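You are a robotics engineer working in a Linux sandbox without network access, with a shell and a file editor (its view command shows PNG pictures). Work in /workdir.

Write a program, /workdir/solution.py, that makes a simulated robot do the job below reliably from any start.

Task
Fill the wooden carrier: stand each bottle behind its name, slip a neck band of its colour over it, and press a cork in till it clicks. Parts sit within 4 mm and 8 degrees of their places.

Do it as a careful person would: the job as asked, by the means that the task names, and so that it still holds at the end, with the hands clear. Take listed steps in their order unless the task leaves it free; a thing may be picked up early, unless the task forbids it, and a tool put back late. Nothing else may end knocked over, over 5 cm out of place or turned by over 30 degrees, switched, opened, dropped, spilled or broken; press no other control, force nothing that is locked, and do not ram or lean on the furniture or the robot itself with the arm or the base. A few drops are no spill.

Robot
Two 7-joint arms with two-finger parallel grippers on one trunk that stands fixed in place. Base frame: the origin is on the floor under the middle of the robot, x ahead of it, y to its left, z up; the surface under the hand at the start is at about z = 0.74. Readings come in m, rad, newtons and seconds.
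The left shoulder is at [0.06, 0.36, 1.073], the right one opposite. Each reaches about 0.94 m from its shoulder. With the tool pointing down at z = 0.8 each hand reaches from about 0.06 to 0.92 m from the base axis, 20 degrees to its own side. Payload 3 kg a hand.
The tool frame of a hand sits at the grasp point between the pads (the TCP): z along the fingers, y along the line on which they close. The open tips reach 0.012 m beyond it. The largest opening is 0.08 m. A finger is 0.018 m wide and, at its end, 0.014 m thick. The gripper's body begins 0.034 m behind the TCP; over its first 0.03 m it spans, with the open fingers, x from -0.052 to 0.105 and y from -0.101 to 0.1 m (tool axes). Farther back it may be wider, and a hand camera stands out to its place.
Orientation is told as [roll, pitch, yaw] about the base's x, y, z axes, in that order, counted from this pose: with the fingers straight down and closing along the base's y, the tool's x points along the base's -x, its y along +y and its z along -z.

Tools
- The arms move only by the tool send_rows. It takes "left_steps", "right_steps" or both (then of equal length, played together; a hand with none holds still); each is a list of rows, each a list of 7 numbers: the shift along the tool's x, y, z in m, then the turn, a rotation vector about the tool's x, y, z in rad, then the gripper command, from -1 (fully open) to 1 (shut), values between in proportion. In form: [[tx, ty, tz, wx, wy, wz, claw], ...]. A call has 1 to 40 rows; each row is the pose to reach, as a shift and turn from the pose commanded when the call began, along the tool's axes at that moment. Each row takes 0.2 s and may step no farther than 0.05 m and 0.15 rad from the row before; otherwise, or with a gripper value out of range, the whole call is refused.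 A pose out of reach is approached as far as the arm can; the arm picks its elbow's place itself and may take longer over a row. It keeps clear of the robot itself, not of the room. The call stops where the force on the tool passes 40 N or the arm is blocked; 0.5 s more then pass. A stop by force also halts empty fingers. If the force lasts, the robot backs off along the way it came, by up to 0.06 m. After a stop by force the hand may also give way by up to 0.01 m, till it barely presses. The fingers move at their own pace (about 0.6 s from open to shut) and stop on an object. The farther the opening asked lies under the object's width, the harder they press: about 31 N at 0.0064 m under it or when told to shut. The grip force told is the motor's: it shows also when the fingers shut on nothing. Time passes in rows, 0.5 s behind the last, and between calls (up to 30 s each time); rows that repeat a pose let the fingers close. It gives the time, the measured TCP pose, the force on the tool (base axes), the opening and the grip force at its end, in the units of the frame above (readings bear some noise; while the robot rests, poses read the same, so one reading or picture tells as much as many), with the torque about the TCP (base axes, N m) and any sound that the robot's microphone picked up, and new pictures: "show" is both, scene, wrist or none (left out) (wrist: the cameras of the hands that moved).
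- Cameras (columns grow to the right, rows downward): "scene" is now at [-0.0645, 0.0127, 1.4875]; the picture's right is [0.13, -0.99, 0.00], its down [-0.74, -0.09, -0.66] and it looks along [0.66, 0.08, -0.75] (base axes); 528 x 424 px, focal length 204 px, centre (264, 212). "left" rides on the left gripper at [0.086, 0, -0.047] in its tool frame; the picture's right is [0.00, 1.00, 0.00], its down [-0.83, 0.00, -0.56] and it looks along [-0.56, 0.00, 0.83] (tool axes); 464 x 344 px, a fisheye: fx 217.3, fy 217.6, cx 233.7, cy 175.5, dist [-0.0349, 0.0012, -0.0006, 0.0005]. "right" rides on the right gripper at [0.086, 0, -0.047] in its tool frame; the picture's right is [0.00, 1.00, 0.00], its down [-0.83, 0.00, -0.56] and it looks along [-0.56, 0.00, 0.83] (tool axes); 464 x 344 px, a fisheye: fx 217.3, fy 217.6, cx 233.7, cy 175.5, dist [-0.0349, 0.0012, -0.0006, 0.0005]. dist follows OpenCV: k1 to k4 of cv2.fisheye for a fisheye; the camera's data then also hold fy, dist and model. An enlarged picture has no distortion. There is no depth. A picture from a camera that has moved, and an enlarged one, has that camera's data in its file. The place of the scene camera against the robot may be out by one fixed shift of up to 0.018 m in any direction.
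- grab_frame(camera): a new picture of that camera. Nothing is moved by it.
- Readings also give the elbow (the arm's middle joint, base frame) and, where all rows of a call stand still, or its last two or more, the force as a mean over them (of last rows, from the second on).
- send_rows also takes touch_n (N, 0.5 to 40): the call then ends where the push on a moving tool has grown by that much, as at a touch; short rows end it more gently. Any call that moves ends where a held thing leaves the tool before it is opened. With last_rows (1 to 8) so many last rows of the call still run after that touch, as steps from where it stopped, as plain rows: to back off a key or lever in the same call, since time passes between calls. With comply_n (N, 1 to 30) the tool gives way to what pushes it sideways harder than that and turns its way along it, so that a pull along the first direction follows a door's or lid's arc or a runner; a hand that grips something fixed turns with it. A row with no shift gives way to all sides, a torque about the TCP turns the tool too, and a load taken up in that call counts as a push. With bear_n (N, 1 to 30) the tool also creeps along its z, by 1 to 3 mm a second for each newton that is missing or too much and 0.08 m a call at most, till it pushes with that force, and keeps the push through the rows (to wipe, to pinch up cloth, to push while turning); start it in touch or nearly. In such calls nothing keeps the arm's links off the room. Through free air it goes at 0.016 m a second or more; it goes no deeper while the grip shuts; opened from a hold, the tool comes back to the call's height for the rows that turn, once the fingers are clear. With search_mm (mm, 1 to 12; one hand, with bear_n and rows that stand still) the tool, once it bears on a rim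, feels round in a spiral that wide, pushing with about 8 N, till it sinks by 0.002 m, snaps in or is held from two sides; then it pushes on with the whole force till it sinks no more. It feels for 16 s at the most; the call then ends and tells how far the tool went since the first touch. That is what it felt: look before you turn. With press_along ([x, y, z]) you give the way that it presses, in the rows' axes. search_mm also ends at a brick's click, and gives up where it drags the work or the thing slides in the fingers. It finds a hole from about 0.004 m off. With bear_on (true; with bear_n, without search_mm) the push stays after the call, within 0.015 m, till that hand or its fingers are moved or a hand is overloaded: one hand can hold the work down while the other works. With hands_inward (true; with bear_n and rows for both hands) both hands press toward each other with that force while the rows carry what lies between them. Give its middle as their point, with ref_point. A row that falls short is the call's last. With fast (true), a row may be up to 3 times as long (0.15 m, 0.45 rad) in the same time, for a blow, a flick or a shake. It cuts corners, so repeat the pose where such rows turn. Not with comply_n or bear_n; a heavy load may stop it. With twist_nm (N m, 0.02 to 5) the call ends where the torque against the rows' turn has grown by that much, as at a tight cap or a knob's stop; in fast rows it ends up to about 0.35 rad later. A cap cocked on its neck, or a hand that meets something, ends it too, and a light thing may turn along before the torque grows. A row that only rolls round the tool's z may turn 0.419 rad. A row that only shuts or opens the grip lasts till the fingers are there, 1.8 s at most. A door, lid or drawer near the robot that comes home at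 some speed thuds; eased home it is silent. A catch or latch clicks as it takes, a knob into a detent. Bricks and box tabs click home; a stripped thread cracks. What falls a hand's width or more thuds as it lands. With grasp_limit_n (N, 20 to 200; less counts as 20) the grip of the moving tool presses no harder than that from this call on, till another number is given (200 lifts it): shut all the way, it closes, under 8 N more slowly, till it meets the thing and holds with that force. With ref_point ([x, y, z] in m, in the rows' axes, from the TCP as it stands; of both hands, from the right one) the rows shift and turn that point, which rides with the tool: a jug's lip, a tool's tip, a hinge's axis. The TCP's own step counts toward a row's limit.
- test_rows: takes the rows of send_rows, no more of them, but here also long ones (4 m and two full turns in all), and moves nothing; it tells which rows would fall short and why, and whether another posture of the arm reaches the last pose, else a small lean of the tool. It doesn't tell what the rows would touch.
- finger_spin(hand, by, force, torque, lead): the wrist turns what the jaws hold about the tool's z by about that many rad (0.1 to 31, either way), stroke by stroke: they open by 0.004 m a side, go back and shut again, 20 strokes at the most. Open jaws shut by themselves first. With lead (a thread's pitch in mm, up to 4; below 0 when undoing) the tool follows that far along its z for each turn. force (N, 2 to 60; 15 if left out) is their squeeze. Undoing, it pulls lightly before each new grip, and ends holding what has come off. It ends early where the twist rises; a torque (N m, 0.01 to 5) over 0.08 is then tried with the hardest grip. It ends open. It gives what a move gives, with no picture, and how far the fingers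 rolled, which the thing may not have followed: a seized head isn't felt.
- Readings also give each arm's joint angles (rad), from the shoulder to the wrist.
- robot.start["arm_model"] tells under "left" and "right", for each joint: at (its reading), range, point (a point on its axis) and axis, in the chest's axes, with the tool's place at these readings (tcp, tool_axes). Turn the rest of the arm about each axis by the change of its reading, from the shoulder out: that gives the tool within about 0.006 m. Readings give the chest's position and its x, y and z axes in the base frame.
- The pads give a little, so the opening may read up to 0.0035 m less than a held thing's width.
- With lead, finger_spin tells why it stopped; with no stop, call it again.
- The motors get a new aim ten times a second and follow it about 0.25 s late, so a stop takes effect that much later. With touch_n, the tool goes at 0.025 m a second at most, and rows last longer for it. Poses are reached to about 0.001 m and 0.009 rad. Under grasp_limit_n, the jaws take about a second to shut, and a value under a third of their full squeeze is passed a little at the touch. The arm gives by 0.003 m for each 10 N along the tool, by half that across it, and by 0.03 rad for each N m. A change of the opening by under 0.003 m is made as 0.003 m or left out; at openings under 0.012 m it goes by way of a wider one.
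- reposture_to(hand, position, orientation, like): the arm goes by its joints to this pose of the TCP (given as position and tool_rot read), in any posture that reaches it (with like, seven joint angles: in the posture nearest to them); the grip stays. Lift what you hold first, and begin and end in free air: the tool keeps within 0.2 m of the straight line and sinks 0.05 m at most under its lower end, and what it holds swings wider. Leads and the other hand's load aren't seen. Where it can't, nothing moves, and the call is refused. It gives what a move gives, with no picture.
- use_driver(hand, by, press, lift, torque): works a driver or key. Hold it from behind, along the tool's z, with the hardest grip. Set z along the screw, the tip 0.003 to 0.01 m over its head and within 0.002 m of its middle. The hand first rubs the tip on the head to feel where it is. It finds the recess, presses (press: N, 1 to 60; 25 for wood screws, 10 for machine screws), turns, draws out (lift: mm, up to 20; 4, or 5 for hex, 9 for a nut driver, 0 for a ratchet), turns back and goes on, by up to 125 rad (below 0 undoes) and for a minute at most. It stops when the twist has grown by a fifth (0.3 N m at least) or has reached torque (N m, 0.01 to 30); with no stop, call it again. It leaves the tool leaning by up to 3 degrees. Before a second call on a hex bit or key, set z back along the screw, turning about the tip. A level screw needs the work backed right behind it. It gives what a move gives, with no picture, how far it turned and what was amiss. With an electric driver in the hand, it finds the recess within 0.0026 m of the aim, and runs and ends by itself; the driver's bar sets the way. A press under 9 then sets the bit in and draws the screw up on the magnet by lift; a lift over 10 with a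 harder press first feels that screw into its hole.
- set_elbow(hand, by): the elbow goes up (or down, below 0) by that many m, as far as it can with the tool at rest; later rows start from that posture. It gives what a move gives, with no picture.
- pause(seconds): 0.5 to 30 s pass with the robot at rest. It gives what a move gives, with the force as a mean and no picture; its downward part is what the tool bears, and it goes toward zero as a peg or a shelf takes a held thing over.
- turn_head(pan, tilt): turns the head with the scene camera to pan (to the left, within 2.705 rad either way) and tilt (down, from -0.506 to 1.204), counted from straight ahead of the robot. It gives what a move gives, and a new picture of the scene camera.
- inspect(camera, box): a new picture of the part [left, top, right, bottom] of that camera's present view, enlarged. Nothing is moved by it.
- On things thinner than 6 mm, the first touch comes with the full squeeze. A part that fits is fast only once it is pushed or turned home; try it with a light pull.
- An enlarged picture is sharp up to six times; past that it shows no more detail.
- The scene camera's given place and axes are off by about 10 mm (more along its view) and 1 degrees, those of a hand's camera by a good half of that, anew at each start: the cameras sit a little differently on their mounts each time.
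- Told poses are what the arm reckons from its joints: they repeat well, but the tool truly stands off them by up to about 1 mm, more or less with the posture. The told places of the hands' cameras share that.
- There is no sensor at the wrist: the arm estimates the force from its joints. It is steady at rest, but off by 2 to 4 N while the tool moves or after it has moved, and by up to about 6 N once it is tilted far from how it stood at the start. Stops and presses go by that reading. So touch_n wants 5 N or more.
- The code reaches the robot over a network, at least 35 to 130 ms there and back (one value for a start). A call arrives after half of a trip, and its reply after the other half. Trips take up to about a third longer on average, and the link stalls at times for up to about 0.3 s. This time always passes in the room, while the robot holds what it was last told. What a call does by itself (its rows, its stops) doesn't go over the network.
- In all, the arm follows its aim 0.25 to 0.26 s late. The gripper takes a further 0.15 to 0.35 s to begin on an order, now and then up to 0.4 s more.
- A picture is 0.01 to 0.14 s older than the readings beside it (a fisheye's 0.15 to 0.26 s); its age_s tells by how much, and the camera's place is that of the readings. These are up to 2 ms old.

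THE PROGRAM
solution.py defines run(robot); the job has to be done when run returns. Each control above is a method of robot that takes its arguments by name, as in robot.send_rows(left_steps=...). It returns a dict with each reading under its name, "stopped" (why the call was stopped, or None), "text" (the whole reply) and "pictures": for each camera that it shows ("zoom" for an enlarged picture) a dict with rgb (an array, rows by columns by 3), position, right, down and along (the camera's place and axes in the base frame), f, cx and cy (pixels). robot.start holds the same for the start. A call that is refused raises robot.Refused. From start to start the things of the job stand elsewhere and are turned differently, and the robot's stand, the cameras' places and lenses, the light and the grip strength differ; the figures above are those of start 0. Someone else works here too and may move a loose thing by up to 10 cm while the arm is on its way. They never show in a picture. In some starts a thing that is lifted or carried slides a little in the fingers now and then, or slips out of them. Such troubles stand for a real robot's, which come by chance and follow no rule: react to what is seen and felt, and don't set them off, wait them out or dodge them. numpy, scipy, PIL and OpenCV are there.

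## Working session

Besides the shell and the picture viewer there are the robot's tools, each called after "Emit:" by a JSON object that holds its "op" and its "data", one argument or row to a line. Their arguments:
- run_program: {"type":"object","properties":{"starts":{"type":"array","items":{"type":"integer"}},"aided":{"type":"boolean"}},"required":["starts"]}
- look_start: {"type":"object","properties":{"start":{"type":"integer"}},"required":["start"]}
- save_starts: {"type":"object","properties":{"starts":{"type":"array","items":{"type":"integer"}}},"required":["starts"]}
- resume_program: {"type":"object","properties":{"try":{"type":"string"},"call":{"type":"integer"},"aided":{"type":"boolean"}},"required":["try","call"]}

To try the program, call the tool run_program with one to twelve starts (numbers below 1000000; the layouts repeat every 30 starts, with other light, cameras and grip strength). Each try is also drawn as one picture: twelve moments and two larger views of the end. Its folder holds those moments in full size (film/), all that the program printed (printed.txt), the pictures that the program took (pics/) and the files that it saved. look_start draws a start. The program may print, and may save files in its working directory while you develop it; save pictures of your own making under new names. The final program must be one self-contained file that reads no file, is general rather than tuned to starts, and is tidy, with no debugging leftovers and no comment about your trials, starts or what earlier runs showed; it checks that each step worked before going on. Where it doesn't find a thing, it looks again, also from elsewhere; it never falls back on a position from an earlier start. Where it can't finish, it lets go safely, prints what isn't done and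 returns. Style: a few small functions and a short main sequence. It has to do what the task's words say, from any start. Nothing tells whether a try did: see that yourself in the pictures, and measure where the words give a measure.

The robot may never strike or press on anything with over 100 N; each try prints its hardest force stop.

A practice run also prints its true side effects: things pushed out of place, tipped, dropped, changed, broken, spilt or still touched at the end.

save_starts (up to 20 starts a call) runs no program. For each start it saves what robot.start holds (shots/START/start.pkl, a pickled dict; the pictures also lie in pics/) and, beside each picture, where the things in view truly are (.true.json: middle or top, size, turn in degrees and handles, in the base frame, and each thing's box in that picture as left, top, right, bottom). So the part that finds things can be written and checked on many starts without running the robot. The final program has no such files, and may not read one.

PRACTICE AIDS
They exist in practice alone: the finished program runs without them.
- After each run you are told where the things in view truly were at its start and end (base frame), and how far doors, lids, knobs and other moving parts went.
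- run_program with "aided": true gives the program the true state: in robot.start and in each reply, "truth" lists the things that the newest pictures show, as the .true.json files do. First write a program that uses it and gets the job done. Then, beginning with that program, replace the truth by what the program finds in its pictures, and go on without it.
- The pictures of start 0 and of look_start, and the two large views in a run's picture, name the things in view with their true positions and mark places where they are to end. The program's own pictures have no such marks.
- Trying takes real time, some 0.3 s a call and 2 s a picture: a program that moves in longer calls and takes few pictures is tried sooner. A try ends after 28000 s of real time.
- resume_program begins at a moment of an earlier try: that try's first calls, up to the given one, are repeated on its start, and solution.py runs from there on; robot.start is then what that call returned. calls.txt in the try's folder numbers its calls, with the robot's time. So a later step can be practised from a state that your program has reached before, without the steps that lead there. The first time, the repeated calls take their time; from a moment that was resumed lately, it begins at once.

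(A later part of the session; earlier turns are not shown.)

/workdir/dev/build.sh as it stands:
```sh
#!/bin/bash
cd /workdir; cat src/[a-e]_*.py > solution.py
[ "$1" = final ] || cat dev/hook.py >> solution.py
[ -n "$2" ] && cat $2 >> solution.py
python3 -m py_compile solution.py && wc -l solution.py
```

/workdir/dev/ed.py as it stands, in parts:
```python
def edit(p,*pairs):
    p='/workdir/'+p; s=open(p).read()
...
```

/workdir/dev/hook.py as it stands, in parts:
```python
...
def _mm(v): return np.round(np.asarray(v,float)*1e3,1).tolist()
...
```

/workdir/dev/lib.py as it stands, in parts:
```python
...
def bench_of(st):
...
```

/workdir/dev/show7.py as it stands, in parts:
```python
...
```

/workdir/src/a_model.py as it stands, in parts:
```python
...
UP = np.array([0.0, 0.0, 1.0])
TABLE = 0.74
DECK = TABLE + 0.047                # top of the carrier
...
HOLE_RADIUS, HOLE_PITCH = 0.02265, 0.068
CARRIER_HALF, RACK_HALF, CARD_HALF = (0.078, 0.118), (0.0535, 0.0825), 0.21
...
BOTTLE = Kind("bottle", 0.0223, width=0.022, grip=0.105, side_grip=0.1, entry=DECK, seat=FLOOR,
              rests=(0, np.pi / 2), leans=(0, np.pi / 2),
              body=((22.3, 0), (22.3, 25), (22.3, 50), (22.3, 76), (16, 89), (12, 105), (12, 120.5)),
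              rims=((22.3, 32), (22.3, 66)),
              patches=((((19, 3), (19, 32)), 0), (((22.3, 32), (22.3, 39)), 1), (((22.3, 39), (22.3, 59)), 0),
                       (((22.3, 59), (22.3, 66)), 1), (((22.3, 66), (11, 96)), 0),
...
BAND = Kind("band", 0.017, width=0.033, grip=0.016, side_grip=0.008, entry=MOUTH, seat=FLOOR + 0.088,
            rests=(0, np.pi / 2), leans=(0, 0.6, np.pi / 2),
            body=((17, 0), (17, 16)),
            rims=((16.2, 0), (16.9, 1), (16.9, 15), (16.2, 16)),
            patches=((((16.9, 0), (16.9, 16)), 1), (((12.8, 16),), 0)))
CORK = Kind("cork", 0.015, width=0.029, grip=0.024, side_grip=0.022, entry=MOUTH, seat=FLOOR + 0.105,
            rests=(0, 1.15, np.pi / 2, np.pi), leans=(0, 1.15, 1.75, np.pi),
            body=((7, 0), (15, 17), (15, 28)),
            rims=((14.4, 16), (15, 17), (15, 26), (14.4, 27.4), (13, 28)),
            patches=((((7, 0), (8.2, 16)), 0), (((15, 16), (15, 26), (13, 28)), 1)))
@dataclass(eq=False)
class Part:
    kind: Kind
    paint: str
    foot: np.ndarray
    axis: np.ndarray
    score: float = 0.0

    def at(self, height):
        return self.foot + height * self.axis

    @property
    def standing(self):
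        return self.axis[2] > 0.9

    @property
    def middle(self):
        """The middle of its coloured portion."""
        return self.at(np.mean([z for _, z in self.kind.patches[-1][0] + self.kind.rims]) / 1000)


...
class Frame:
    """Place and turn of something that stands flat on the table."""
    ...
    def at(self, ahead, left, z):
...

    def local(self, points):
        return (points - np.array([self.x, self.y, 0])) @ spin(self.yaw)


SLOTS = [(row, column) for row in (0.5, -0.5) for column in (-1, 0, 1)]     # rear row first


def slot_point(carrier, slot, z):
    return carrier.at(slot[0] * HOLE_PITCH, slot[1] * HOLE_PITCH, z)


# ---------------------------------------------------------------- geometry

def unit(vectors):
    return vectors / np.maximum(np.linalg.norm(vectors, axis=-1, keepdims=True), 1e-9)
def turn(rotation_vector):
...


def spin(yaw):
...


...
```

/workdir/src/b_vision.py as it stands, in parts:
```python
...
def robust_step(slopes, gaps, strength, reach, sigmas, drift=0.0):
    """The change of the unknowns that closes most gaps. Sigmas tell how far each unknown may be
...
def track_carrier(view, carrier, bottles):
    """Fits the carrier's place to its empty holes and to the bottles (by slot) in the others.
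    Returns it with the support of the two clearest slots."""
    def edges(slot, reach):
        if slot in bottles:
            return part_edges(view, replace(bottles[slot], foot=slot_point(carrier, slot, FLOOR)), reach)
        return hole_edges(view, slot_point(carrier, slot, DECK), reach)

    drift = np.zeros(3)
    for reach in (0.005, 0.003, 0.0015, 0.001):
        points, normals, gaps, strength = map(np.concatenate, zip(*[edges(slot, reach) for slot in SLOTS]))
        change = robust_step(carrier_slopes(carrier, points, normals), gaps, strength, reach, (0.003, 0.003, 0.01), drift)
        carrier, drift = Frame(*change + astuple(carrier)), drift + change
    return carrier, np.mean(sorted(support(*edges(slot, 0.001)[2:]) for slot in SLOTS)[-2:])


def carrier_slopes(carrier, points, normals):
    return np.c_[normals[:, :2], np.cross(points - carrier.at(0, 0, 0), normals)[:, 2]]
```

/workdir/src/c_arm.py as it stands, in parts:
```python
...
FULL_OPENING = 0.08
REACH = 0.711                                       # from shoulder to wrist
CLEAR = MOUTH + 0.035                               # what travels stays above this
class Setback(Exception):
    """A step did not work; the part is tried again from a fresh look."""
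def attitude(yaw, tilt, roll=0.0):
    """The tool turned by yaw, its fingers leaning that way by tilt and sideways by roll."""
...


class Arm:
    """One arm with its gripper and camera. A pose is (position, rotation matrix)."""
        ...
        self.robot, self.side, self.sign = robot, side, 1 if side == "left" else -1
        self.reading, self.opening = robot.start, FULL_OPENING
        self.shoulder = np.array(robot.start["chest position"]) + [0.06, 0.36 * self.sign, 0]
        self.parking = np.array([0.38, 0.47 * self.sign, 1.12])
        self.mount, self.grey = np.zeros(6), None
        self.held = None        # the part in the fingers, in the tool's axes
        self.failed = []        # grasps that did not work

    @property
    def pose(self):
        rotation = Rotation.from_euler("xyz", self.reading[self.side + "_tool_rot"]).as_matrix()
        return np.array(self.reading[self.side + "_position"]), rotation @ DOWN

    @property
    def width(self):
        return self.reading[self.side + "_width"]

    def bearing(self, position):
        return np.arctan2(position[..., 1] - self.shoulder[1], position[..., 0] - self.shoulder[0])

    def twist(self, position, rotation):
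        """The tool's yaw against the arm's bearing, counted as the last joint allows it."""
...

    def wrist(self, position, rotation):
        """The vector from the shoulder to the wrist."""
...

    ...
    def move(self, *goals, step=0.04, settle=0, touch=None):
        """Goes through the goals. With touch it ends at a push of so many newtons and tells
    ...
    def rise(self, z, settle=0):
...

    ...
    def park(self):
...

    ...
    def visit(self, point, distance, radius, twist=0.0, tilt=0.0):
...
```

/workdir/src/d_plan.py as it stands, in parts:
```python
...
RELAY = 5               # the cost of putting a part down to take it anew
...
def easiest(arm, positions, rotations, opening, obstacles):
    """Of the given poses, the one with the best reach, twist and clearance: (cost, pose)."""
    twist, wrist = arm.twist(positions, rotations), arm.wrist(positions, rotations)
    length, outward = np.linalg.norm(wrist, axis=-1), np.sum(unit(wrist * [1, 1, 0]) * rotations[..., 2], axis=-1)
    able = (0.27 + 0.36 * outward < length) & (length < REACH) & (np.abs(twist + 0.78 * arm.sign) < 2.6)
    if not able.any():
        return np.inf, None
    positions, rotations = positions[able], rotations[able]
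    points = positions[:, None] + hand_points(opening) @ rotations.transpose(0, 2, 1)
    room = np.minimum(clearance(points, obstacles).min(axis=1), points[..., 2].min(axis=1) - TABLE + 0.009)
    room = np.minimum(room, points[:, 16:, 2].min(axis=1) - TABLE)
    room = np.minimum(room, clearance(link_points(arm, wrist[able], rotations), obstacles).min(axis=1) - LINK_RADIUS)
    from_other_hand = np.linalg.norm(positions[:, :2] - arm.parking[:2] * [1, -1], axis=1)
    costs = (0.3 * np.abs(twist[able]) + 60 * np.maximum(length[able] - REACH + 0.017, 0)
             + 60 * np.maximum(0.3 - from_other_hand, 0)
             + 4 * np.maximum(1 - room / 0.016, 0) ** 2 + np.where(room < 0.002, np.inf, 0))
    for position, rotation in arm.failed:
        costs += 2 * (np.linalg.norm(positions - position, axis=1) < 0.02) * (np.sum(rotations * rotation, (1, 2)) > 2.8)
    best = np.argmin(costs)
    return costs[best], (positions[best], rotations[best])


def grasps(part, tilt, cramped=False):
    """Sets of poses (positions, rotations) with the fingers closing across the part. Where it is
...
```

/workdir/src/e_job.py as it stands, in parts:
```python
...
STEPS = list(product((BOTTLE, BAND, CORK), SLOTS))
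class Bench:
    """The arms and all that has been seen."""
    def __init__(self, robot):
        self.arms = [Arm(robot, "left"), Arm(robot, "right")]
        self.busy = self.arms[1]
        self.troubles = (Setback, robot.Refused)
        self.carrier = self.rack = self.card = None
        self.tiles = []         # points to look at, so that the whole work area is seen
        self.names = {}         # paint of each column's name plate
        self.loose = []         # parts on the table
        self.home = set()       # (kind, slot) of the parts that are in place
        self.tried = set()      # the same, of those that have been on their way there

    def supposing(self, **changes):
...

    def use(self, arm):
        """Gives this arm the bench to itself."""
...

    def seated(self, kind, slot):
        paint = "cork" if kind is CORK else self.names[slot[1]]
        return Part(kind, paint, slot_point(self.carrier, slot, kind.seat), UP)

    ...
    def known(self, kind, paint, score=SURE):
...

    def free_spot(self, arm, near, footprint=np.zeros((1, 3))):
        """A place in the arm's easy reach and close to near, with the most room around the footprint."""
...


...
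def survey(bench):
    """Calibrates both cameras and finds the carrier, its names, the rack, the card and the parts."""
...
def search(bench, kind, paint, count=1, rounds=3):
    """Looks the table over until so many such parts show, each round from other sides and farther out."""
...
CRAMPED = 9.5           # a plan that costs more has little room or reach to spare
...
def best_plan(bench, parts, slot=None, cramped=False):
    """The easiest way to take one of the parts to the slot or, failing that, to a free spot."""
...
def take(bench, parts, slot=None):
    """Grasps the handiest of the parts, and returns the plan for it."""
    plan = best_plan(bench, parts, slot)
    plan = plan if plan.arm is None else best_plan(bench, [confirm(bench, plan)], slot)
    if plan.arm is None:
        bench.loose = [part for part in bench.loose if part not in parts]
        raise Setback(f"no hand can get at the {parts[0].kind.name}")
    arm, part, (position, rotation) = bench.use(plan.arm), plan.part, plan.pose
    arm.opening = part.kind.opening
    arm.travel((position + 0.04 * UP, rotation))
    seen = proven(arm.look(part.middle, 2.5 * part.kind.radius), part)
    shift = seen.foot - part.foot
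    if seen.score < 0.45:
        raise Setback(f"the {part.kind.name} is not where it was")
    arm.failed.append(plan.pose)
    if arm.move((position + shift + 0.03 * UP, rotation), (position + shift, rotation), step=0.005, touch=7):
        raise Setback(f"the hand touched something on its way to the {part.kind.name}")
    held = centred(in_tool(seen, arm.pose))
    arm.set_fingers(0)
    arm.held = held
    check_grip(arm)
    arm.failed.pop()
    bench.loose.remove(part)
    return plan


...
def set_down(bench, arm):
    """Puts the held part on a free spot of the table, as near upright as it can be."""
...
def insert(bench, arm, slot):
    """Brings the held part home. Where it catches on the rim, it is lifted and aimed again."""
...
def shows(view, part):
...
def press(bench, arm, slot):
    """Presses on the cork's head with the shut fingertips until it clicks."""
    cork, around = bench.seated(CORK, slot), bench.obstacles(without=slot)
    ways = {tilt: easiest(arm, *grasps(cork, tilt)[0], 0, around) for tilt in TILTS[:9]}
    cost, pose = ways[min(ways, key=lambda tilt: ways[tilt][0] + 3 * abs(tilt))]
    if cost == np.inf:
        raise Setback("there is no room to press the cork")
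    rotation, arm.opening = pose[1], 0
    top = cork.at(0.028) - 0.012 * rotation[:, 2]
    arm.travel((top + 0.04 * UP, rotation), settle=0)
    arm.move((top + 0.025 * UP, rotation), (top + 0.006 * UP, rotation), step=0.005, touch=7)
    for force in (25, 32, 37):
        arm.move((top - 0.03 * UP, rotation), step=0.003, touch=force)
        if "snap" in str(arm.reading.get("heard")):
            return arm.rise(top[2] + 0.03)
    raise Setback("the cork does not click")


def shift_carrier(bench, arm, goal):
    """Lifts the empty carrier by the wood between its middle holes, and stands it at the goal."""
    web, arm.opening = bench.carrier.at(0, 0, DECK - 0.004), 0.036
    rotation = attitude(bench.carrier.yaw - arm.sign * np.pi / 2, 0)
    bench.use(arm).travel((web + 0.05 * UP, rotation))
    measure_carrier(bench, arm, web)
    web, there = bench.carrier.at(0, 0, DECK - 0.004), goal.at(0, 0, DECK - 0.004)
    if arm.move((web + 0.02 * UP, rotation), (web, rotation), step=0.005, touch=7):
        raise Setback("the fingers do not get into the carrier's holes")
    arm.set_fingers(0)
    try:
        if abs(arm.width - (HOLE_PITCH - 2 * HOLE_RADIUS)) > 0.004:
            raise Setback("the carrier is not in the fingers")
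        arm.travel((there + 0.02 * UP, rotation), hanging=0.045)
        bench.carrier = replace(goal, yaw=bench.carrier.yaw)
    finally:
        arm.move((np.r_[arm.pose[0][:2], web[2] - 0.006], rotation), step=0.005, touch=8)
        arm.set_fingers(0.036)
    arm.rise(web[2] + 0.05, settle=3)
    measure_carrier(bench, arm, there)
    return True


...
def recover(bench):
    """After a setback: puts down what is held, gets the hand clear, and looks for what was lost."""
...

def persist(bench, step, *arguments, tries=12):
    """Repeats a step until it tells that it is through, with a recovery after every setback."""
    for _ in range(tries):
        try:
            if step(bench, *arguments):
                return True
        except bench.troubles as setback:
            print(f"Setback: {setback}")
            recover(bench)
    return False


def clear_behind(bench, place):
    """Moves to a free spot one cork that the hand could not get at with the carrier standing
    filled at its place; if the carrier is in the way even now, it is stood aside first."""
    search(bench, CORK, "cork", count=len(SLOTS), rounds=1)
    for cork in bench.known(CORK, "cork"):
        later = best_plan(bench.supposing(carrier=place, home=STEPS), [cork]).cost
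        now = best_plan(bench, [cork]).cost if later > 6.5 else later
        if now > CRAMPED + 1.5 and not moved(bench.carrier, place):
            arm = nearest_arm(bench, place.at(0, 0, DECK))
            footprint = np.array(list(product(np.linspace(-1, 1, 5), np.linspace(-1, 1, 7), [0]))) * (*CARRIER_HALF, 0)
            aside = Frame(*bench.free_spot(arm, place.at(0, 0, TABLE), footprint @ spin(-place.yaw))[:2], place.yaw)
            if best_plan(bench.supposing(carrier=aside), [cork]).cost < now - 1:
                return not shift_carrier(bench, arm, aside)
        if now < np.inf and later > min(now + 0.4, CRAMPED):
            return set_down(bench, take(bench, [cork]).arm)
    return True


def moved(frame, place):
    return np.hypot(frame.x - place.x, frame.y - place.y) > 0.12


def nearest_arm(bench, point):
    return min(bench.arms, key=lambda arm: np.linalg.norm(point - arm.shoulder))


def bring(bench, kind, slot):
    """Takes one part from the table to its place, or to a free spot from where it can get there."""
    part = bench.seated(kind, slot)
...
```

```bash
cd /workdir; python3 - <<'E'
import pickle,glob,numpy as np,os
seen={}
for d in sorted(glob.glob('runs/*/survey.pkl')):
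    s=int(d.split('start')[1].split('/')[0]); st=pickle.load(open(d,'rb'))
    if not st.get('loose'): continue
    far=[]
    for p in st['loose']:
        if p[4]>0.55:
            r=min(np.hypot(p[2][0]-0.06,p[2][1]-0.36*k) for k in(1,-1)); far.append((round(r,3),p[0]))
    far.sort(reverse=True)
    seen.setdefault(s%30,[]).append((d.split('/')[1],far[0],far[1][0],np.round(st['carrier'],2).tolist()))
for k in sorted(seen):
    for x in seen[k][-3:]: print(k,*x)
E
```

```text
0 011_start0 (np.float64(0.867), 'cork') 0.806 [0.73, 0.09, 0.08]
0 018_start0 (np.float64(0.867), 'cork') 0.806 [0.73, 0.09, 0.08]
0 022_start30 (np.float64(0.866), 'cork') 0.808 [0.73, 0.09, 0.08]
1 021_start31 (np.float64(0.811), 'cork') 0.765 [0.67, 0.09, 0.08]
1 022_start61 (np.float64(0.812), 'cork') 0.766 [0.67, 0.09, 0.08]
1 026_start31 (np.float64(0.81), 'cork') 0.765 [0.67, 0.09, 0.08]
2 021_start32 (np.float64(0.786), 'cork') 0.771 [0.65, 0.2, -0.0]
2 022_start62 (np.float64(0.786), 'cork') 0.771 [0.65, 0.2, 0.01]
2 026_start32 (np.float64(0.787), 'cork') 0.771 [0.65, 0.2, -0.0]
3 021_start33 (np.float64(0.789), 'cork') 0.765 [0.65, 0.15, 0.02]
3 022_start63 (np.float64(0.79), 'cork') 0.766 [0.65, 0.15, 0.01]
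3 026_start33 (np.float64(0.789), 'cork') 0.763 [0.65, 0.15, 0.01]
4 022_start34 (np.float64(0.823), 'cork') 0.816 [0.69, 0.15, 0.0]
4 024_start34 (np.float64(0.824), 'cork') 0.816 [0.69, 0.15, 0.0]
4 025_start34 (np.float64(0.823), 'cork') 0.816 [0.69, 0.15, 0.0]
5 020_start35 (np.float64(0.848), 'cork') 0.798 [0.75, -0.01, -0.03]
6 011_start6 (np.float64(0.826), 'cork') 0.815 [0.7, 0.04, 0.02]
6 020_start36 (np.float64(0.827), 'cork') 0.816 [0.7, 0.04, 0.02]
7 020_start7 (np.float64(0.877), 'cork') 0.863 [0.75, 0.05, 0.0]
7 022_start37 (np.float64(0.879), 'cork') 0.865 [0.74, 0.05, 0.0]
7 025_start37 (np.float64(0.879), 'cork') 0.865 [0.74, 0.05, 0.0]
8 020_start38 (np.float64(0.877), 'cork') 0.859 [0.73, 0.09, 0.01]
9 018_start9 (np.float64(0.773), 'cork') 0.747 [0.65, 0.09, 0.04]
9 022_start39 (np.float64(0.773), 'cork') 0.748 [0.65, 0.09, 0.04]
9 024_start39 (np.float64(0.772), 'cork') 0.746 [0.65, 0.09, 0.04]
10 013_start10 (np.float64(0.814), 'cork') 0.786 [0.69, 0.19, 0.05]
10 014_start10 (np.float64(0.814), 'cork') 0.785 [0.69, 0.19, 0.06]
10 022_start40 (np.float64(0.813), 'cork') 0.785 [0.69, 0.19, 0.06]
11 018_start11 (np.float64(0.843), 'cork') 0.833 [0.71, 0.15, 0.1]
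11 020_start41 (np.float64(0.844), 'cork') 0.835 [0.71, 0.15, 0.1]
12 011_start12 (np.float64(0.814), 'cork') 0.811 [0.65, 0.09, -0.02]
12 020_start42 (np.float64(0.816), 'cork') 0.814 [0.65, 0.1, -0.02]
13 020_start43 (np.float64(0.889), 'cork') 0.797 [0.75, 0.05, -0.02]
14 020_start44 (np.float64(0.871), 'cork') 0.784 [0.63, 0.21, 0.04]
15 022_start75 (np.float64(0.927), 'cork') 0.908 [0.65, 0.1, 0.03]
15 024_start75 (np.float64(0.833), 'cork') 0.743 [0.65, 0.1, 0.03]
15 026_start45 (np.float64(0.832), 'cork') 0.744 [0.65, 0.1, 0.03]
16 011_start16 (np.float64(0.865), 'cork') 0.833 [0.7, 0.1, 0.01]
16 020_start46 (np.float64(0.863), 'cork') 0.833 [0.69, 0.1, 0.0]
16 022_start46 (np.float64(0.864), 'cork') 0.832 [0.69, 0.1, 0.0]
17 021_start47 (np.float64(0.817), 'cork') 0.781 [0.64, 0.2, 0.0]
17 022_start77 (np.float64(0.816), 'cork') 0.78 [0.64, 0.2, 0.0]
17 026_start47 (np.float64(0.818), 'cork') 0.781 [0.64, 0.2, -0.0]
18 011_start18 (np.float64(0.774), 'bottle') 0.77 [0.64, 0.1, 0.0]
18 020_start48 (np.float64(0.772), 'bottle') 0.769 [0.65, 0.1, -0.0]
19 021_start49 (np.float64(0.826), 'cork') 0.795 [0.69, 0.0, 0.08]
19 022_start79 (np.float64(0.826), 'cork') 0.796 [0.69, 0.0, 0.08]
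19 026_start49 (np.float64(0.826), 'cork') 0.795 [0.69, 0.0, 0.08]
```

```bash
cd /workdir/dev; cat > r1.py <<'E'
from lib import *
import lib
st=pickle.load(open('/workdir/runs/020_start43/survey.pkl','rb')); b=bench_of(st); b.loose=[]; b.card=None; b.rack=None
b.carrier=Frame(0.6,-0.3,0)
arm=b.arms[0]
for d in np.arange(0.86,0.93,0.005):
    p=Part(CORK,'cork',np.array([0.06+d,0.36,TABLE]),UP,0.9)
    pl=best_plan(b,[p])
    out=[]
    for tilt in np.radians([42,50,54,58,62,66]):
        for cr in (False,True):
            c,pose=easiest(arm,*grasps(p,tilt,cr)[0],CORK.opening,[])
            out.append('%.1f'%c)
    print(round(d,3),round(pl.cost,2),pl.arm and (round(np.degrees(arm.twist(*pl.pose))),round(np.degrees(np.arcsin(-pl.pose[1][2,0])))),out, [round(float(np.linalg.norm(arm.wrist(p.at(0.024),attitude(0,np.radians(t))))),4) for t in (42,50,54,58,62,66)])
E
python3 r1.py; grep -n "plan" ../runs/020_start43/log.txt | head -5 | cut -c1-140; grep -h "fell short\|falls short\|fall short" ../runs/02*/log.txt | cut -c1-200 | head
```

```text
0.86 7.3 (0, 33) ['inf', '0.7', 'inf', 'inf', 'inf', 'inf', 'inf', 'inf', 'inf', 'inf', 'inf', 'inf'] [0.69, 0.6891, 0.6908, 0.694, 0.6986, 0.7045]
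0.865 7.59 (0, 33) ['inf', '0.7', 'inf', 'inf', 'inf', 'inf', 'inf', 'inf', 'inf', 'inf', 'inf', 'inf'] [0.6947, 0.6938, 0.6955, 0.6986, 0.7031, 0.709]
0.87 7.88 (0, 33) ['inf', '0.9', 'inf', 'inf', 'inf', 'inf', 'inf', 'inf', 'inf', 'inf', 'inf', 'inf'] [0.6995, 0.6985, 0.7001, 0.7032, 0.7077, 0.7135]
0.875 8.74 (-172, -42) ['inf', '1.2', 'inf', 'inf', 'inf', 'inf', 'inf', 'inf', 'inf', 'inf', 'inf', 'inf'] [0.7042, 0.7032, 0.7048, 0.7078, 0.7123, 0.718]
0.88 9.02 (-172, -42) ['inf', '1.4', 'inf', 'inf', 'inf', 'inf', 'inf', 'inf', 'inf', 'inf', 'inf', 'inf'] [0.709, 0.7078, 0.7094, 0.7124, 0.7168, 0.7226]
0.885 9.88 (-162, -44) ['inf', '1.7', 'inf', 'inf', 'inf', 'inf', 'inf', 'inf', 'inf', 'inf', 'inf', 'inf'] [0.7138, 0.7125, 0.7141, 0.7171, 0.7214, 0.7271]
0.89 inf None ['inf', 'inf', 'inf', 'inf', 'inf', 'inf', 'inf', 'inf', 'inf', 'inf', 'inf', 'inf'] [0.7185, 0.7172, 0.7187, 0.7217, 0.726, 0.7316]
0.895 inf None ['inf', 'inf', 'inf', 'inf', 'inf', 'inf', 'inf', 'inf', 'inf', 'inf', 'inf', 'inf'] [0.7233, 0.722, 0.7234, 0.7263, 0.7306, 0.7362]
0.9 inf None ['inf', 'inf', 'inf', 'inf', 'inf', 'inf', 'inf', 'inf', 'inf', 'inf', 'inf', 'inf'] [0.7281, 0.7267, 0.7281, 0.7309, 0.7352, 0.7407]
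0.905 inf None ['inf', 'inf', 'inf', 'inf', 'inf', 'inf', 'inf', 'inf', 'inf', 'inf', 'inf', 'inf'] [0.7329, 0.7314, 0.7328, 0.7356, 0.7398, 0.7453]
0.91 inf None ['inf', 'inf', 'inf', 'inf', 'inf', 'inf', 'inf', 'inf', 'inf', 'inf', 'inf', 'inf'] [0.7377, 0.7361, 0.7374, 0.7402, 0.7444, 0.7499]
0.915 inf None ['inf', 'inf', 'inf', 'inf', 'inf', 'inf', 'inf', 'inf', 'inf', 'inf', 'inf', 'inf'] [0.7424, 0.7408, 0.7421, 0.7449, 0.749, 0.7544]
0.92 inf None ['inf', 'inf', 'inf', 'inf', 'inf', 'inf', 'inf', 'inf', 'inf', 'inf', 'inf', 'inf'] [0.7472, 0.7455, 0.7468, 0.7495, 0.7536, 0.759]
0.925 inf None ['inf', 'inf', 'inf', 'inf', 'inf', 'inf', 'inf', 'inf', 'inf', 'inf', 'inf', 'inf'] [0.752, 0.7503, 0.7515, 0.7542, 0.7582, 0.7636]
0.93 inf None ['inf', 'inf', 'inf', 'inf', 'inf', 'inf', 'inf', 'inf', 'inf', 'inf', 'inf', 'inf'] [0.7568, 0.755, 0.7562, 0.7588, 0.7628, 0.7682]
64:  71.8 plan None cost 7.53 right cork/cork foot[668.9, -150.2, 740.0] ax[-0.0, -0.0, 1.0] s0.96 tw-12 tl6 False
65:  71.8 plan None cost 7.53 right cork/cork foot[668.9, -150.2, 740.0] ax[-0.0, -0.0, 1.0] s0.96 tw-12 tl6 False
66:  71.8 plan None cost inf None None None False
67:  71.8 plan None cost 11.89 right cork/cork foot[899.6, -68.4, 740.0] ax[0.0, 0.0, 1.0] s0.94 tw176 tl-44 False
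68:  71.8 plan None cost 10.36 right cork/cork foot[899.6, -68.4, 740.0] ax[0.0, 0.0, 1.0] s0.94 tw167 tl-44 False
 873.9 SETBACK the left arm fell short of its goal
```

```bash
cd /workdir; cat > dev/_reach.py <<'E'
def _run(robot):
    global REACH
    arm=Arm(robot,'right'); REACH=0.8
    for yaw,tilt in ((3.0,-0.8),(0.0,0.7)):
        R=attitude(yaw,tilt)
        arm.move((np.array([0.75,-0.36,1.0]),R),(np.array([0.9,-0.36,0.86]),R),settle=3)
        for x in np.arange(0.95,0.995,0.005):
            try: arm.move((np.array([x,-0.36,0.86]),R),step=0.01,settle=3); s=''
            except Setback as e: s=str(e)[:100]
            p,Q=arm.pose
            print(round(x,3),_mm(p),'asked %.4f got %.4f'%(np.linalg.norm(arm.wrist(np.array([x,-0.36,0.86]),R)),np.linalg.norm(arm.wrist(p,Q))),'tl%.1f'%np.degrees(np.arcsin(-Q[2,0])),arm.reading['right_joint angles'],s)
        arm.move((np.array([0.75,-0.36,1.0]),R))
E
dev/build.sh dev dev/_reach.py
```

```text
1292 solution.py
```

Emit:
{"op": "run_program", "data": {
  "starts": [0]
}}

```text
start 0: the program ran to its end; ended at 48 s after 25 calls; force stops 0; side effects: none; picture: runs/027_start0/film.png
truly, at the start (base frame, m): wooden carrier middle [0.732, 0.094, 0.767], turned -85.0 degrees; cherry cordial bottle middle [0.705, 0.353, 0.8], turned -68.0 degrees; neck band middle [0.601, -0.054, 0.748], turned -67.0 degrees; cherry cordial bottle middle [0.568, 0.274, 0.8], turned -106.0 degrees; neck band middle [0.551, 0.127, 0.748], turned -6.0 degrees; quince cordial bottle middle [0.866, 0.32, 0.8], turned -58.0 degrees; neck band middle [0.528, 0.075, 0.748], turned -86.0 degrees; quince cordial bottle middle [0.713, 0.269, 0.8], turned -79.0 degrees; neck band middle [0.49, -0.105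, 0.748], turned -79.0 degrees; mint cordial bottle middle [0.625, 0.374, 0.8], turned -74.0 degrees; neck band middle [0.572, 0.194, 0.748], turned -71.0 degrees; mint cordial bottle middle [0.783, 0.277, 0.8], turned -103.0 degrees; neck band middle [0.559, 0.015, 0.748], turned -101.0 degrees; cork stopper middle [0.477, 0.07, 0.754], turned -6.0 degrees; cork stopper middle [0.463, 0.143, 0.754], turned 45.0 degrees; cork stopper middle [0.876, -0.067, 0.754], turned 113.0 degrees
truly, at the end (base frame, m): wooden carrier middle [0.732, 0.094, 0.767], turned -85.0 degrees; cherry cordial bottle middle [0.705, 0.353, 0.8], turned -68.0 degrees; neck band middle [0.601, -0.054, 0.748], turned -67.0 degrees; cherry cordial bottle middle [0.568, 0.274, 0.8], turned -106.0 degrees; neck band middle [0.551, 0.127, 0.748], turned -6.0 degrees; quince cordial bottle middle [0.866, 0.32, 0.8], turned -58.0 degrees; neck band middle [0.528, 0.075, 0.748], turned -86.0 degrees; quince cordial bottle middle [0.713, 0.269, 0.8], turned -79.0 degrees; neck band middle [0.49, -0.105, 0.748], turned -79.0 degrees; mint cordial bottle middle [0.625, 0.374, 0.8], turned -74.0 degrees; neck band middle [0.572, 0.194, 0.748], turned -71.0 degrees; mint cordial bottle middle [0.783, 0.277, 0.8], turned -103.0 degrees; neck band middle [0.559, 0.015, 0.748], turned -101.0 degrees; cork stopper middle [0.477, 0.07, 0.754], turned -6.0 degrees; cork stopper middle [0.463, 0.143, 0.754], turned 45.0 degrees; cork stopper middle [0.876, -0.067, 0.754], turned 113.0 degrees
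9.4, -359.8, 860.0] asked 0.6933 got 0.6927 tl-45.8 [-0.18, 1.243, 0.271, 0.929, -0.942, 0.265, -2.368] 
0.955 [955.1, -360.3, 860.6] asked 0.6982 got 0.6982 tl-45.8 [-0.178, 1.278, 0.293, 0.871, -0.922, 0.291, -2.412] 
0.96 [959.6, -359.9, 859.7] asked 0.7031 got 0.7024 tl-46.2 [-0.176, 1.312, 0.311, 0.819, -0.904, 0.298, -2.442] 
0.965 [965.2, -360.4, 859.5] asked 0.7080 got 0.7084 tl-45.8 [-0.166, 1.36, 0.335, 0.737, -0.878, 0.342, -2.501] 
0.97 [969.7, -359.5, 860.5] asked 0.7129 got 0.7126 tl-45.8 [-0.154, 1.401, 0.354, 0.66, -0.853, 0.374, -2.546] 
0.975 [975.1, -359.6, 859.6] asked 0.7178 got 0.7178 tl-46.0 [-0.103, 1.531, 0.387, 0.428, -0.75, 0.445, -2.693] 
0.98 [975.5, -359.2, 860.2] asked 0.7227 got 0.7180 tl-46.1 [-0.094, 1.524, 0.347, 0.436, -0.703, 0.435, -2.698] 
0.985 [975.4, -359.7, 860.1] asked 0.7277 got 0.7180 tl-46.0 [-0.094, 1.522, 0.34, 0.438, -0.696, 0.436, -2.7] the right arm fell short of its goal
0.99 [975.4, -359.9, 860.0] asked 0.7326 got 0.7181 tl-45.9 [-0.094, 1.522, 0.34, 0.438, -0.695, 0.436, -2.7] the right arm fell short of its goal
0.995 [975.4, -359.9, 859.9] asked 0.7375 got 0.7181 tl-45.9 [-0.094, 1.522, 0.34, 0.438, -0.695, 0.436, -2.7] the right arm fell short of its goal
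0.95 [950.3, -360.4, 859.6] asked 0.6981 got 0.6985 tl40.1 [0.014, 1.211, -0.023, 0.951, 0.051, 0.279, -0.031] 
0.955 [954.7, -359.6, 860.0] asked 0.7030 got 0.7026 tl40.2 [0.026, 1.241, -0.044, 0.897, 0.047, 0.304, -0.009] 
0.96 [960.5, -359.8, 860.5] asked 0.7080 got 0.7084 tl40.1 [0.014, 1.281, -0.026, 0.817, 0.049, 0.342, -0.026] 
0.965 [964.5, -360.0, 859.5] asked 0.7129 got 0.7125 tl40.1 [0.012, 1.323, -0.026, 0.742, 0.049, 0.377, -0.024] 
0.97 [970.2, -360.2, 859.9] asked 0.7178 got 0.7179 tl40.2 [0.014, 1.41, -0.035, 0.581, 0.042, 0.449, -0.014] 
0.975 [971.3, -360.3, 860.1] asked 0.7228 got 0.7190 tl40.2 [0.009, 1.491, -0.033, 0.431, 0.033, 0.518, -0.009] 
0.98 [971.2, -360.2, 859.9] asked 0.7277 got 0.7189 tl40.2 [0.009, 1.491, -0.033, 0.433, 0.033, 0.517, -0.009] the right arm fell short of its goal
0.985 [971.3, -360.3, 860.0] asked 0.7327 got 0.7190 tl40.2 [0.009, 1.491, -0.033, 0.433, 0.033, 0.517, -0.009] the right arm fell short of its goal
0.99 [971.2, -360.3, 860.0] asked 0.7376 got 0.7189 tl40.2 [0.009, 1.491, -0.033, 0.433, 0.033, 0.517, -0.009] the right arm fell short of its goal
0.995 [971.2, -360.2, 860.0] asked 0.7426 got 0.7189 tl40.2 [0.009, 1.491, -0.033, 0.433, 0.033, 0.517, -0.009] the right arm fell short of its goal
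```

```bash
cd /workdir; grep -l "Traceback\|HOOKERR" runs/02*/log.txt; grep -h "SETBACK" runs/02[0-6]*/log.txt | cut -c8-90 | sort | uniq -c | sort -rn | head -30; awk 'length>120 {print FILENAME": "FNR}' src/*.py; cat dev/ed.py; cp -r src src_026; grep -h "END cpu" runs/022*/log.txt | tr '\n' ';'
```

```text
runs/023_start34/log.txt
runs/023_start39/log.txt
runs/023_start75/log.txt
     39 SETBACK the cork is not where it was
     35 SETBACK the right arm was stopped on its way
     27 SETBACK emulated slip
     25 SETBACK no hand can get at the cork
     16 SETBACK the hand touched something on its way to the cork
     13 SETBACK the left arm was stopped on its way
      8 SETBACK the band is not where it was
      7 SETBACK no hand can get at the bottle
      3 SETBACK the band is not in the fingers
      2 SETBACK the cork does not go into its place
      1 SETBACK the left arm fell short of its goal
      1 SETBACK the cork is not in the fingers
      1 SETBACK the bottle is not in the fingers
      1 SETBACK stopped in row 9 (left hand): the held thing left the tool; the commanded p
      1 SETBACK stopped in row 10 (left hand): the held thing left the tool; the commanded 
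src/b_vision.py: 289
src/d_plan.py: 85
def edit(p,*pairs):
    p='/workdir/'+p; s=open(p).read()
    for a,b in pairs:
        assert s.count(a)==1,(p,a,s.count(a))
        s=s.replace(a,b)
    open(p,'w').write(s)
 565.0 END cpu 28.3; 621.3 END cpu 54.4; 671.3 END cpu 41.2; 612.8 END cpu 45.5; 601.6 END cpu 33.1; 591.5 END cpu 32.2; 533.0 END cpu 26.0; 554.4 END cpu 29.8; 598.8 END cpu 31.5; 753.7 END cpu 75.3; 601.1 END cpu 31.4; 576.1 END cpu 29.9;
```

```bash
cd /workdir; grep -c "SETBACK" runs/02[2-6]*/log.txt | tr '\n' ' '; echo; grep -B2 "was stopped on its way\|fell short" runs/02[2-6]*/log.txt | cut -c1-330 | head -30; tail -5 runs/023_start34/log.txt | cut -c1-200
```

```text
runs/022_start30/log.txt:0 runs/022_start34/log.txt:9 runs/022_start37/log.txt:2 runs/022_start39/log.txt:8 runs/022_start40/log.txt:0 runs/022_start46/log.txt:0 runs/022_start61/log.txt:0 runs/022_start62/log.txt:0 runs/022_start63/log.txt:0 runs/022_start75/log.txt:3 runs/022_start77/log.txt:0 runs/022_start79/log.txt:0 runs/023_start34/log.txt:0 runs/023_start39/log.txt:0 runs/023_start75/log.txt:0 runs/024_start34/log.txt:0 runs/024_start39/log.txt:1 runs/024_start75/log.txt:0 runs/025_start34/log.txt:0 runs/025_start37/log.txt:0 runs/026_start31/log.txt:14 runs/026_start32/log.txt:5 runs/026_start33/log.txt:17 runs/026_start45/log.txt:6 runs/026_start47/log.txt:7 runs/026_start49/log.txt:5 
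runs/022_start34/log.txt- 127.0  #56 l set_fingers 1 [844.0, 131.9, 764.2] tw-179 tl-12 F [-2.8, 1.0, 0.5] w 0.0284 
runs/022_start34/log.txt- 129.1  #57 l carry 36 [824.6, 127.7, 936.1] tw-170 tl-12 F [0.7, 0.3, 4.1] w 0.0 stopped in row 8 (left hand): the held thing left the tool; the commanded pose is now the measured one heard: thud
runs/022_start34/log.txt: 129.1 SETBACK the left arm was stopped on its way
--
runs/022_start39/log.txt- 558.0  #310 l set_fingers 1 [570.6, -190.1, 756.7] tw51 tl18 F [1.6, -1.8, -0.9] w 0.0281 
runs/022_start39/log.txt- 566.2  #311 l carry 40 [499.3, -180.8, 803.4] tw-76 tl-48 F [-0.1, -1.3, 0.2] w 0.0183 stopped in row 39 (left hand): the held thing left the tool; the commanded pose is now the measured one heard: thud
runs/022_start39/log.txt: 566.2 SETBACK the left arm was stopped on its way
--
runs/022_start75/log.txt- 469.5  #219 look 101 ['visit', 'search']
runs/022_start75/log.txt- 473.4  #220 l visit 14 [727.5, 62.0, 1065.6] tw-48 tl0 F [-0.5, 1.2, 1.5] w 0.0799  left hand out of reach, approached as far as the arm can: row 9 (row 9: joint 1 at its end (1 is at the shoulder); short by 0.015 m and 0.017 rad)
runs/022_start75/log.txt: 473.4 SETBACK the left arm was stopped on its way
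--
runs/022_start75/log.txt- 581.3  #270 look 124 ['visit', 'search']
runs/022_start75/log.txt- 585.2  #271 l visit 14 [727.2, 62.7, 1064.5] tw-48 tl-0 F [-1.0, 0.6, -1.0] w 0.0799  left hand out of reach, approached as far as the arm can: row 9 (row 9: joint 1 at its end (1 is at the shoulder); short by 0.016 m and 0.017 rad)
runs/022_start75/log.txt: 585.2 SETBACK the left arm was stopped on its way
--
runs/022_start75/log.txt- 693.5  #321 look 147 ['visit', 'search']
runs/022_start75/log.txt- 697.3  #322 l visit 14 [727.6, 62.7, 1065.9] tw-48 tl0 F [-0.8, 0.9, -0.3] w 0.0799  left hand out of reach, approached as far as the arm can: row 9 (row 9: joint 1 at its end (1 is at the shoulder); short by 0.016 m and 0.017 rad)
runs/022_start75/log.txt: 697.3 SETBACK the left arm was stopped on its way
--
runs/026_start45/log.txt- 870.9  #454 look 175 ['visit', 'search']
runs/026_start45/log.txt- 873.9  #455 l visit 14 [728.0, 62.7, 1065.6] tw-48 tl0 F [-0.7, 0.1, 1.0] w 0.0158  left hand out of reach, approached as far as the arm can: row 9 (row 9: joint 1 at its end (1 is at the shoulder); short by 0.013 m and 0.017 rad)
runs/026_start45/log.txt: 873.9 SETBACK the left arm fell short of its goal
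    if after: after(r,*a,**k)
              ~~~~~^^^^^^^^^^
TypeError: <lambda>() got an unexpected keyword argument 'beyond'

  72.5 END cpu 3.8
```

```bash
cd /workdir/dev; python3 - <<'E'
from ed import edit
edit('src/a_model.py',
('''    @property
    def opening(self):
        return self.width + 0.016
''','''    @property
    def opening(self):
        """Of the fingers, to go around it."""
        return self.width + 0.016
'''),
('''class Part:
    kind: Kind''','''class Part:
    """A bottle, band or cork, with a score from 0 to 1 for how well it was seen."""
    kind: Kind'''),
)
edit('src/b_vision.py',
('''        change = robust_step(carrier_slopes(carrier, points, normals), gaps, strength, reach, (0.003, 0.003, 0.01), drift)
''','''        slopes = carrier_slopes(carrier, points, normals)
        change = robust_step(slopes, gaps, strength, reach, (0.003, 0.003, 0.01), drift)
'''),
('''def carrier_slopes(carrier, points, normals):
''','''def carrier_slopes(carrier, points, normals):
    """How the carrier's x, y and yaw move its points along their normals."""
'''),
)
edit('src/c_arm.py',
('REACH = 0.711 ','REACH = 0.716 '),
)
edit('src/d_plan.py',
('''    costs = (0.3 * np.abs(twist[able]) + 60 * np.maximum(length[able] - REACH + 0.017, 0)''',
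 '''    costs = (0.3 * np.abs(twist[able]) + 60 * np.maximum(length[able] - REACH + 0.022, 0)'''),
('''        costs += 2 * (np.linalg.norm(positions - position, axis=1) < 0.02) * (np.sum(rotations * rotation, (1, 2)) > 2.8)
''','''        alike = np.sum(rotations * rotation, axis=(1, 2)) > 2.8
        costs += 2 * (alike & (np.linalg.norm(positions - position, axis=1) < 0.02))
'''),
)
edit('src/e_job.py',
("self.troubles = (Setback, robot.Refused)","self.troubles = (Setback, robot.Refused, ValueError, cv2.error)"),
("    if seen.score < 0.45:\n        raise Setback(f\"the {part.kind.name} is not where it was\")",
 "    if seen.score < (0.45 if part.standing else 0.25):      # a fallen part shows its shaded faces\n        raise Setback(f\"the {part.kind.name} is not where it was\")"),
('''            return arm.rise(top[2] + 0.03)
    raise Setback("the cork does not click")''','''            break
    else:
        raise Setback("the cork does not click")
    arm.rise(top[2] + 0.03)'''),
)
s=open('/workdir/src/e_job.py').read()
i=s.index('def persist(')
s=s[:i]+'''def persist(bench, step, *arguments, tries=12):
    """Repeats a step until it returns True, with a recovery after every setback."""
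    for _ in range(tries):
        try:
            if step(bench, *arguments):
                return True
        except bench.troubles as setback:
            print(f"Setback: {setback}")
            recover(bench)
    return False


def free_one_cork(bench, place):
    """Moves to a free spot one cork that the hand could not get at with the carrier standing filled
    at its place; if the carrier is in the way even now, it is stood aside. True if none is left."""
    search(bench, CORK, "cork", count=len(SLOTS), rounds=1)
    for cork in bench.known(CORK, "cork"):
        later = best_plan(bench.supposing(carrier=place, home=STEPS), [cork]).cost
        now = best_plan(bench, [cork]).cost if later > RELAY + 1.5 else later
        if now > CRAMPED + 1.5 and bench.carrier.near(place):
            aside = spot_for_carrier(bench)
            if best_plan(bench.supposing(carrier=aside), [cork]).cost < now - 1:
                shift_carrier(bench, aside, place)
                return False
        if now < np.inf and later > min(now + 0.4, CRAMPED):
            set_down(bench, take(bench, [cork]).arm)
            return False
    return True


def spot_for_carrier(bench):
    middle, yaw = bench.carrier.at(0, 0, TABLE), bench.carrier.yaw
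    footprint = np.array(list(product(np.linspace(-1, 1, 5), np.linspace(-1, 1, 7), [0]))) * (*CARRIER_HALF, 0)
    return Frame(*bench.free_spot(bench.nearest_arm(middle), middle, footprint @ spin(-yaw))[:2], yaw)


def clear_behind(bench):
    """Gets the corks out from behind the carrier while it is empty, and leaves it where it stood."""
    place = bench.carrier
    persist(bench, free_one_cork, place)
    if not bench.carrier.near(place):
        persist(bench, shift_carrier, place, place, tries=4)


def got_home(bench, part):
    """Whether the part is in its place after all, seen from one side or the other."""
    arm = bench.use(bench.nearest_arm(part.foot))
    return any(shows(arm.visit(part.middle, 0.2, 0.045, twist), part) for twist in (0.6, -0.6))


def bring(bench, kind, slot):
    """Takes one part from the table to its place. False if it got only to a free spot, to be taken anew."""
    part = bench.seated(kind, slot)
    if not ((kind, slot) in bench.tried and got_home(bench, part)):
        search(bench, kind, part.paint)
        parts = bench.known(kind, part.paint) or bench.known(kind, part.paint, 0)
        if not parts:
            print(f"No {kind.name} is to be seen for the {slot_name(slot)} hole.")
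            return True
        plan = take(bench, parts, slot)
        if not plan.direct:
            set_down(bench, plan.arm)
            return False
        insert(bench, plan.arm, slot)
    if kind is CORK:
        press(bench, bench.busy, slot)
    bench.home.add((kind, slot))
    return True


def bring_all(bench, kind, upon=None):
    """Brings a part to each slot that has the kind it goes upon; a slot that fails gets a second turn."""
    for slot in SLOTS * 2:
        if (kind, slot) not in bench.home and (upon is None or (upon, slot) in bench.home):
            persist(bench, bring, kind, slot)


def finish(bench):
    """Gets the hand clear and tells what is not done."""
    with suppress(*bench.troubles):
        bench.busy.park()
    for kind, slot in STEPS:
        if (kind, slot) not in bench.home:
            print(f"Not done: the {kind.name} at the {slot_name(slot)} hole.")


def run(robot):
    bench = Bench(robot)
    if persist(bench, survey, tries=3):
        clear_behind(bench)
        bring_all(bench, BOTTLE)
        bring_all(bench, BAND, upon=BOTTLE)
        bring_all(bench, CORK, upon=BAND)
    finish(bench)
'''
open('/workdir/src/e_job.py','w').write(s)
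edit('src/e_job.py',
('''    def seated(self, kind, slot):
''','''    def nearest_arm(self, point):
        return min(self.arms, key=lambda arm: np.linalg.norm(point - arm.shoulder))

    def seated(self, kind, slot):
        """The part as it is to sit in the slot."""
'''),
('''def shift_carrier(bench, arm, goal):
    """Lifts the empty carrier by the wood between its middle holes, and stands it at the goal."""
''','''def shift_carrier(bench, goal, place):
    """Lifts the empty carrier by the wood between its middle holes, and stands it at the goal.
    The arm is the one nearest to its own place, so that the same arm brings it back."""
    arm = bench.nearest_arm(place.at(0, 0, DECK))
'''),
)
edit('src/a_model.py',
('''        return (points - np.array([self.x, self.y, 0])) @ spin(self.yaw)
''','''        return (points - np.array([self.x, self.y, 0])) @ spin(self.yaw)

    def near(self, other):
        return np.hypot(self.x - other.x, self.y - other.y) <= 0.12
'''),
('''    return carrier.at(slot[0] * HOLE_PITCH, slot[1] * HOLE_PITCH, z)
''','''    return carrier.at(slot[0] * HOLE_PITCH, slot[1] * HOLE_PITCH, z)


def slot_name(slot):
    return f"{'rear' if slot[0] > 0 else 'front'} {('right', 'middle', 'left')[slot[1] + 1]}"
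'''),
)
E
cd ..; dev/build.sh dev; grep -n "shift_carrier" runs/02*/log.txt | cut -d: -f1 | sort | uniq -c
```

```text
1318 solution.py
     12 runs/020_start41/log.txt
     12 runs/020_start43/log.txt
     12 runs/020_start7/log.txt
     12 runs/022_start37/log.txt
     12 runs/025_start37/log.txt
```

```bash
cd /workdir; ls runs/026_start45 | head -20; sed -n 450,458p runs/026_start45/calls.txt | cut -c1-300; grep -B14 -A6 "fell short" runs/026_start45/log.txt | cut -c1-150; grep -h -o "joint [0-9] at its end" runs/0[12]*/log.txt | sort | uniq -c; grep -l "at its end" runs/0[12]*/log.txt
```

```text
calls.txt
film
film.png
log.txt
looks.pkl
pics
printed.txt
solution.py
survey.pkl
450 862.9 s inspect
451 867.2 s send_rows
452 867.3 s inspect
453 870.9 s send_rows
454 871.0 s inspect
455 873.9 s send_rows
456 878.1 s send_rows
457 882.1 s send_rows
458 882.2 s inspect
 846.5  #442 r visit 13 [658.2, -228.7, 1063.8] tw50 tl-0 F [-2.2, -1.9, 1.4] w 0.0 
 846.5  #443 look 170 ['visit', 'search']
 850.2  #444 r park 14 [379.6, -470.3, 1119.6] tw19 tl0 F [-2.3, 1.1, 1.9] w 0.0 
 853.6  #445 l visit 14 [321.0, 238.6, 1065.1] tw62 tl0 F [-1.0, 0.7, 1.9] w 0.0158 
 853.6  #446 look 171 ['visit', 'search']
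 859.1  #447 l visit 22 [364.5, 306.5, 1065.0] tw-60 tl-0 F [-1.1, 0.1, 0.9] w 0.0158 
 859.1  #448 look 172 ['visit', 'search']
 862.8  #449 l visit 13 [273.3, 514.8, 1065.8] tw-64 tl-0 F [-0.2, 1.2, 0.7] w 0.0158 
 862.8  #450 look 173 ['visit', 'search']
 867.2  #451 l visit 17 [638.9, 528.1, 1065.5] tw-50 tl-0 F [-1.1, 0.4, 1.9] w 0.0158 
 867.2  #452 look 174 ['visit', 'search']
 870.9  #453 l visit 14 [684.1, 288.3, 1065.7] tw-50 tl-0 F [-0.3, -0.5, 0.0] w 0.0158 
 870.9  #454 look 175 ['visit', 'search']
 873.9  #455 l visit 14 [728.0, 62.7, 1065.6] tw-48 tl0 F [-0.7, 0.1, 1.0] w 0.0158  left hand out of reach, approached as far as the arm can: row 9 (
 873.9 SETBACK the left arm fell short of its goal
 878.1  #456 l park 18 [379.3, 470.4, 1119.4] tw-19 tl0 F [-0.7, -0.1, 1.0] w 0.0158 
 882.1  #457 r visit 17 [253.2, -95.4, 1065.8] tw-59 tl0 F [0.5, -0.8, 2.4] w 0.0 
 882.1  #458 look 176 ['visit', 'search']
 885.9  #459 r visit 13 [304.2, -276.5, 1064.4] tw-64 tl-0 F [-1.9, -0.1, 2.7] w 0.0 
 885.9  #460 look 177 ['visit', 'search']
 890.0  #461 r visit 15 [616.6, -283.5, 1065.9] tw-51 tl-0 F [-2.6, 0.9, 2.4] w 0.0 
     20 joint 1 at its end
      1 joint 5 at its end
runs/012_start10/log.txt
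runs/021_start49/log.txt
runs/022_start75/log.txt
runs/026_start45/log.txt
```

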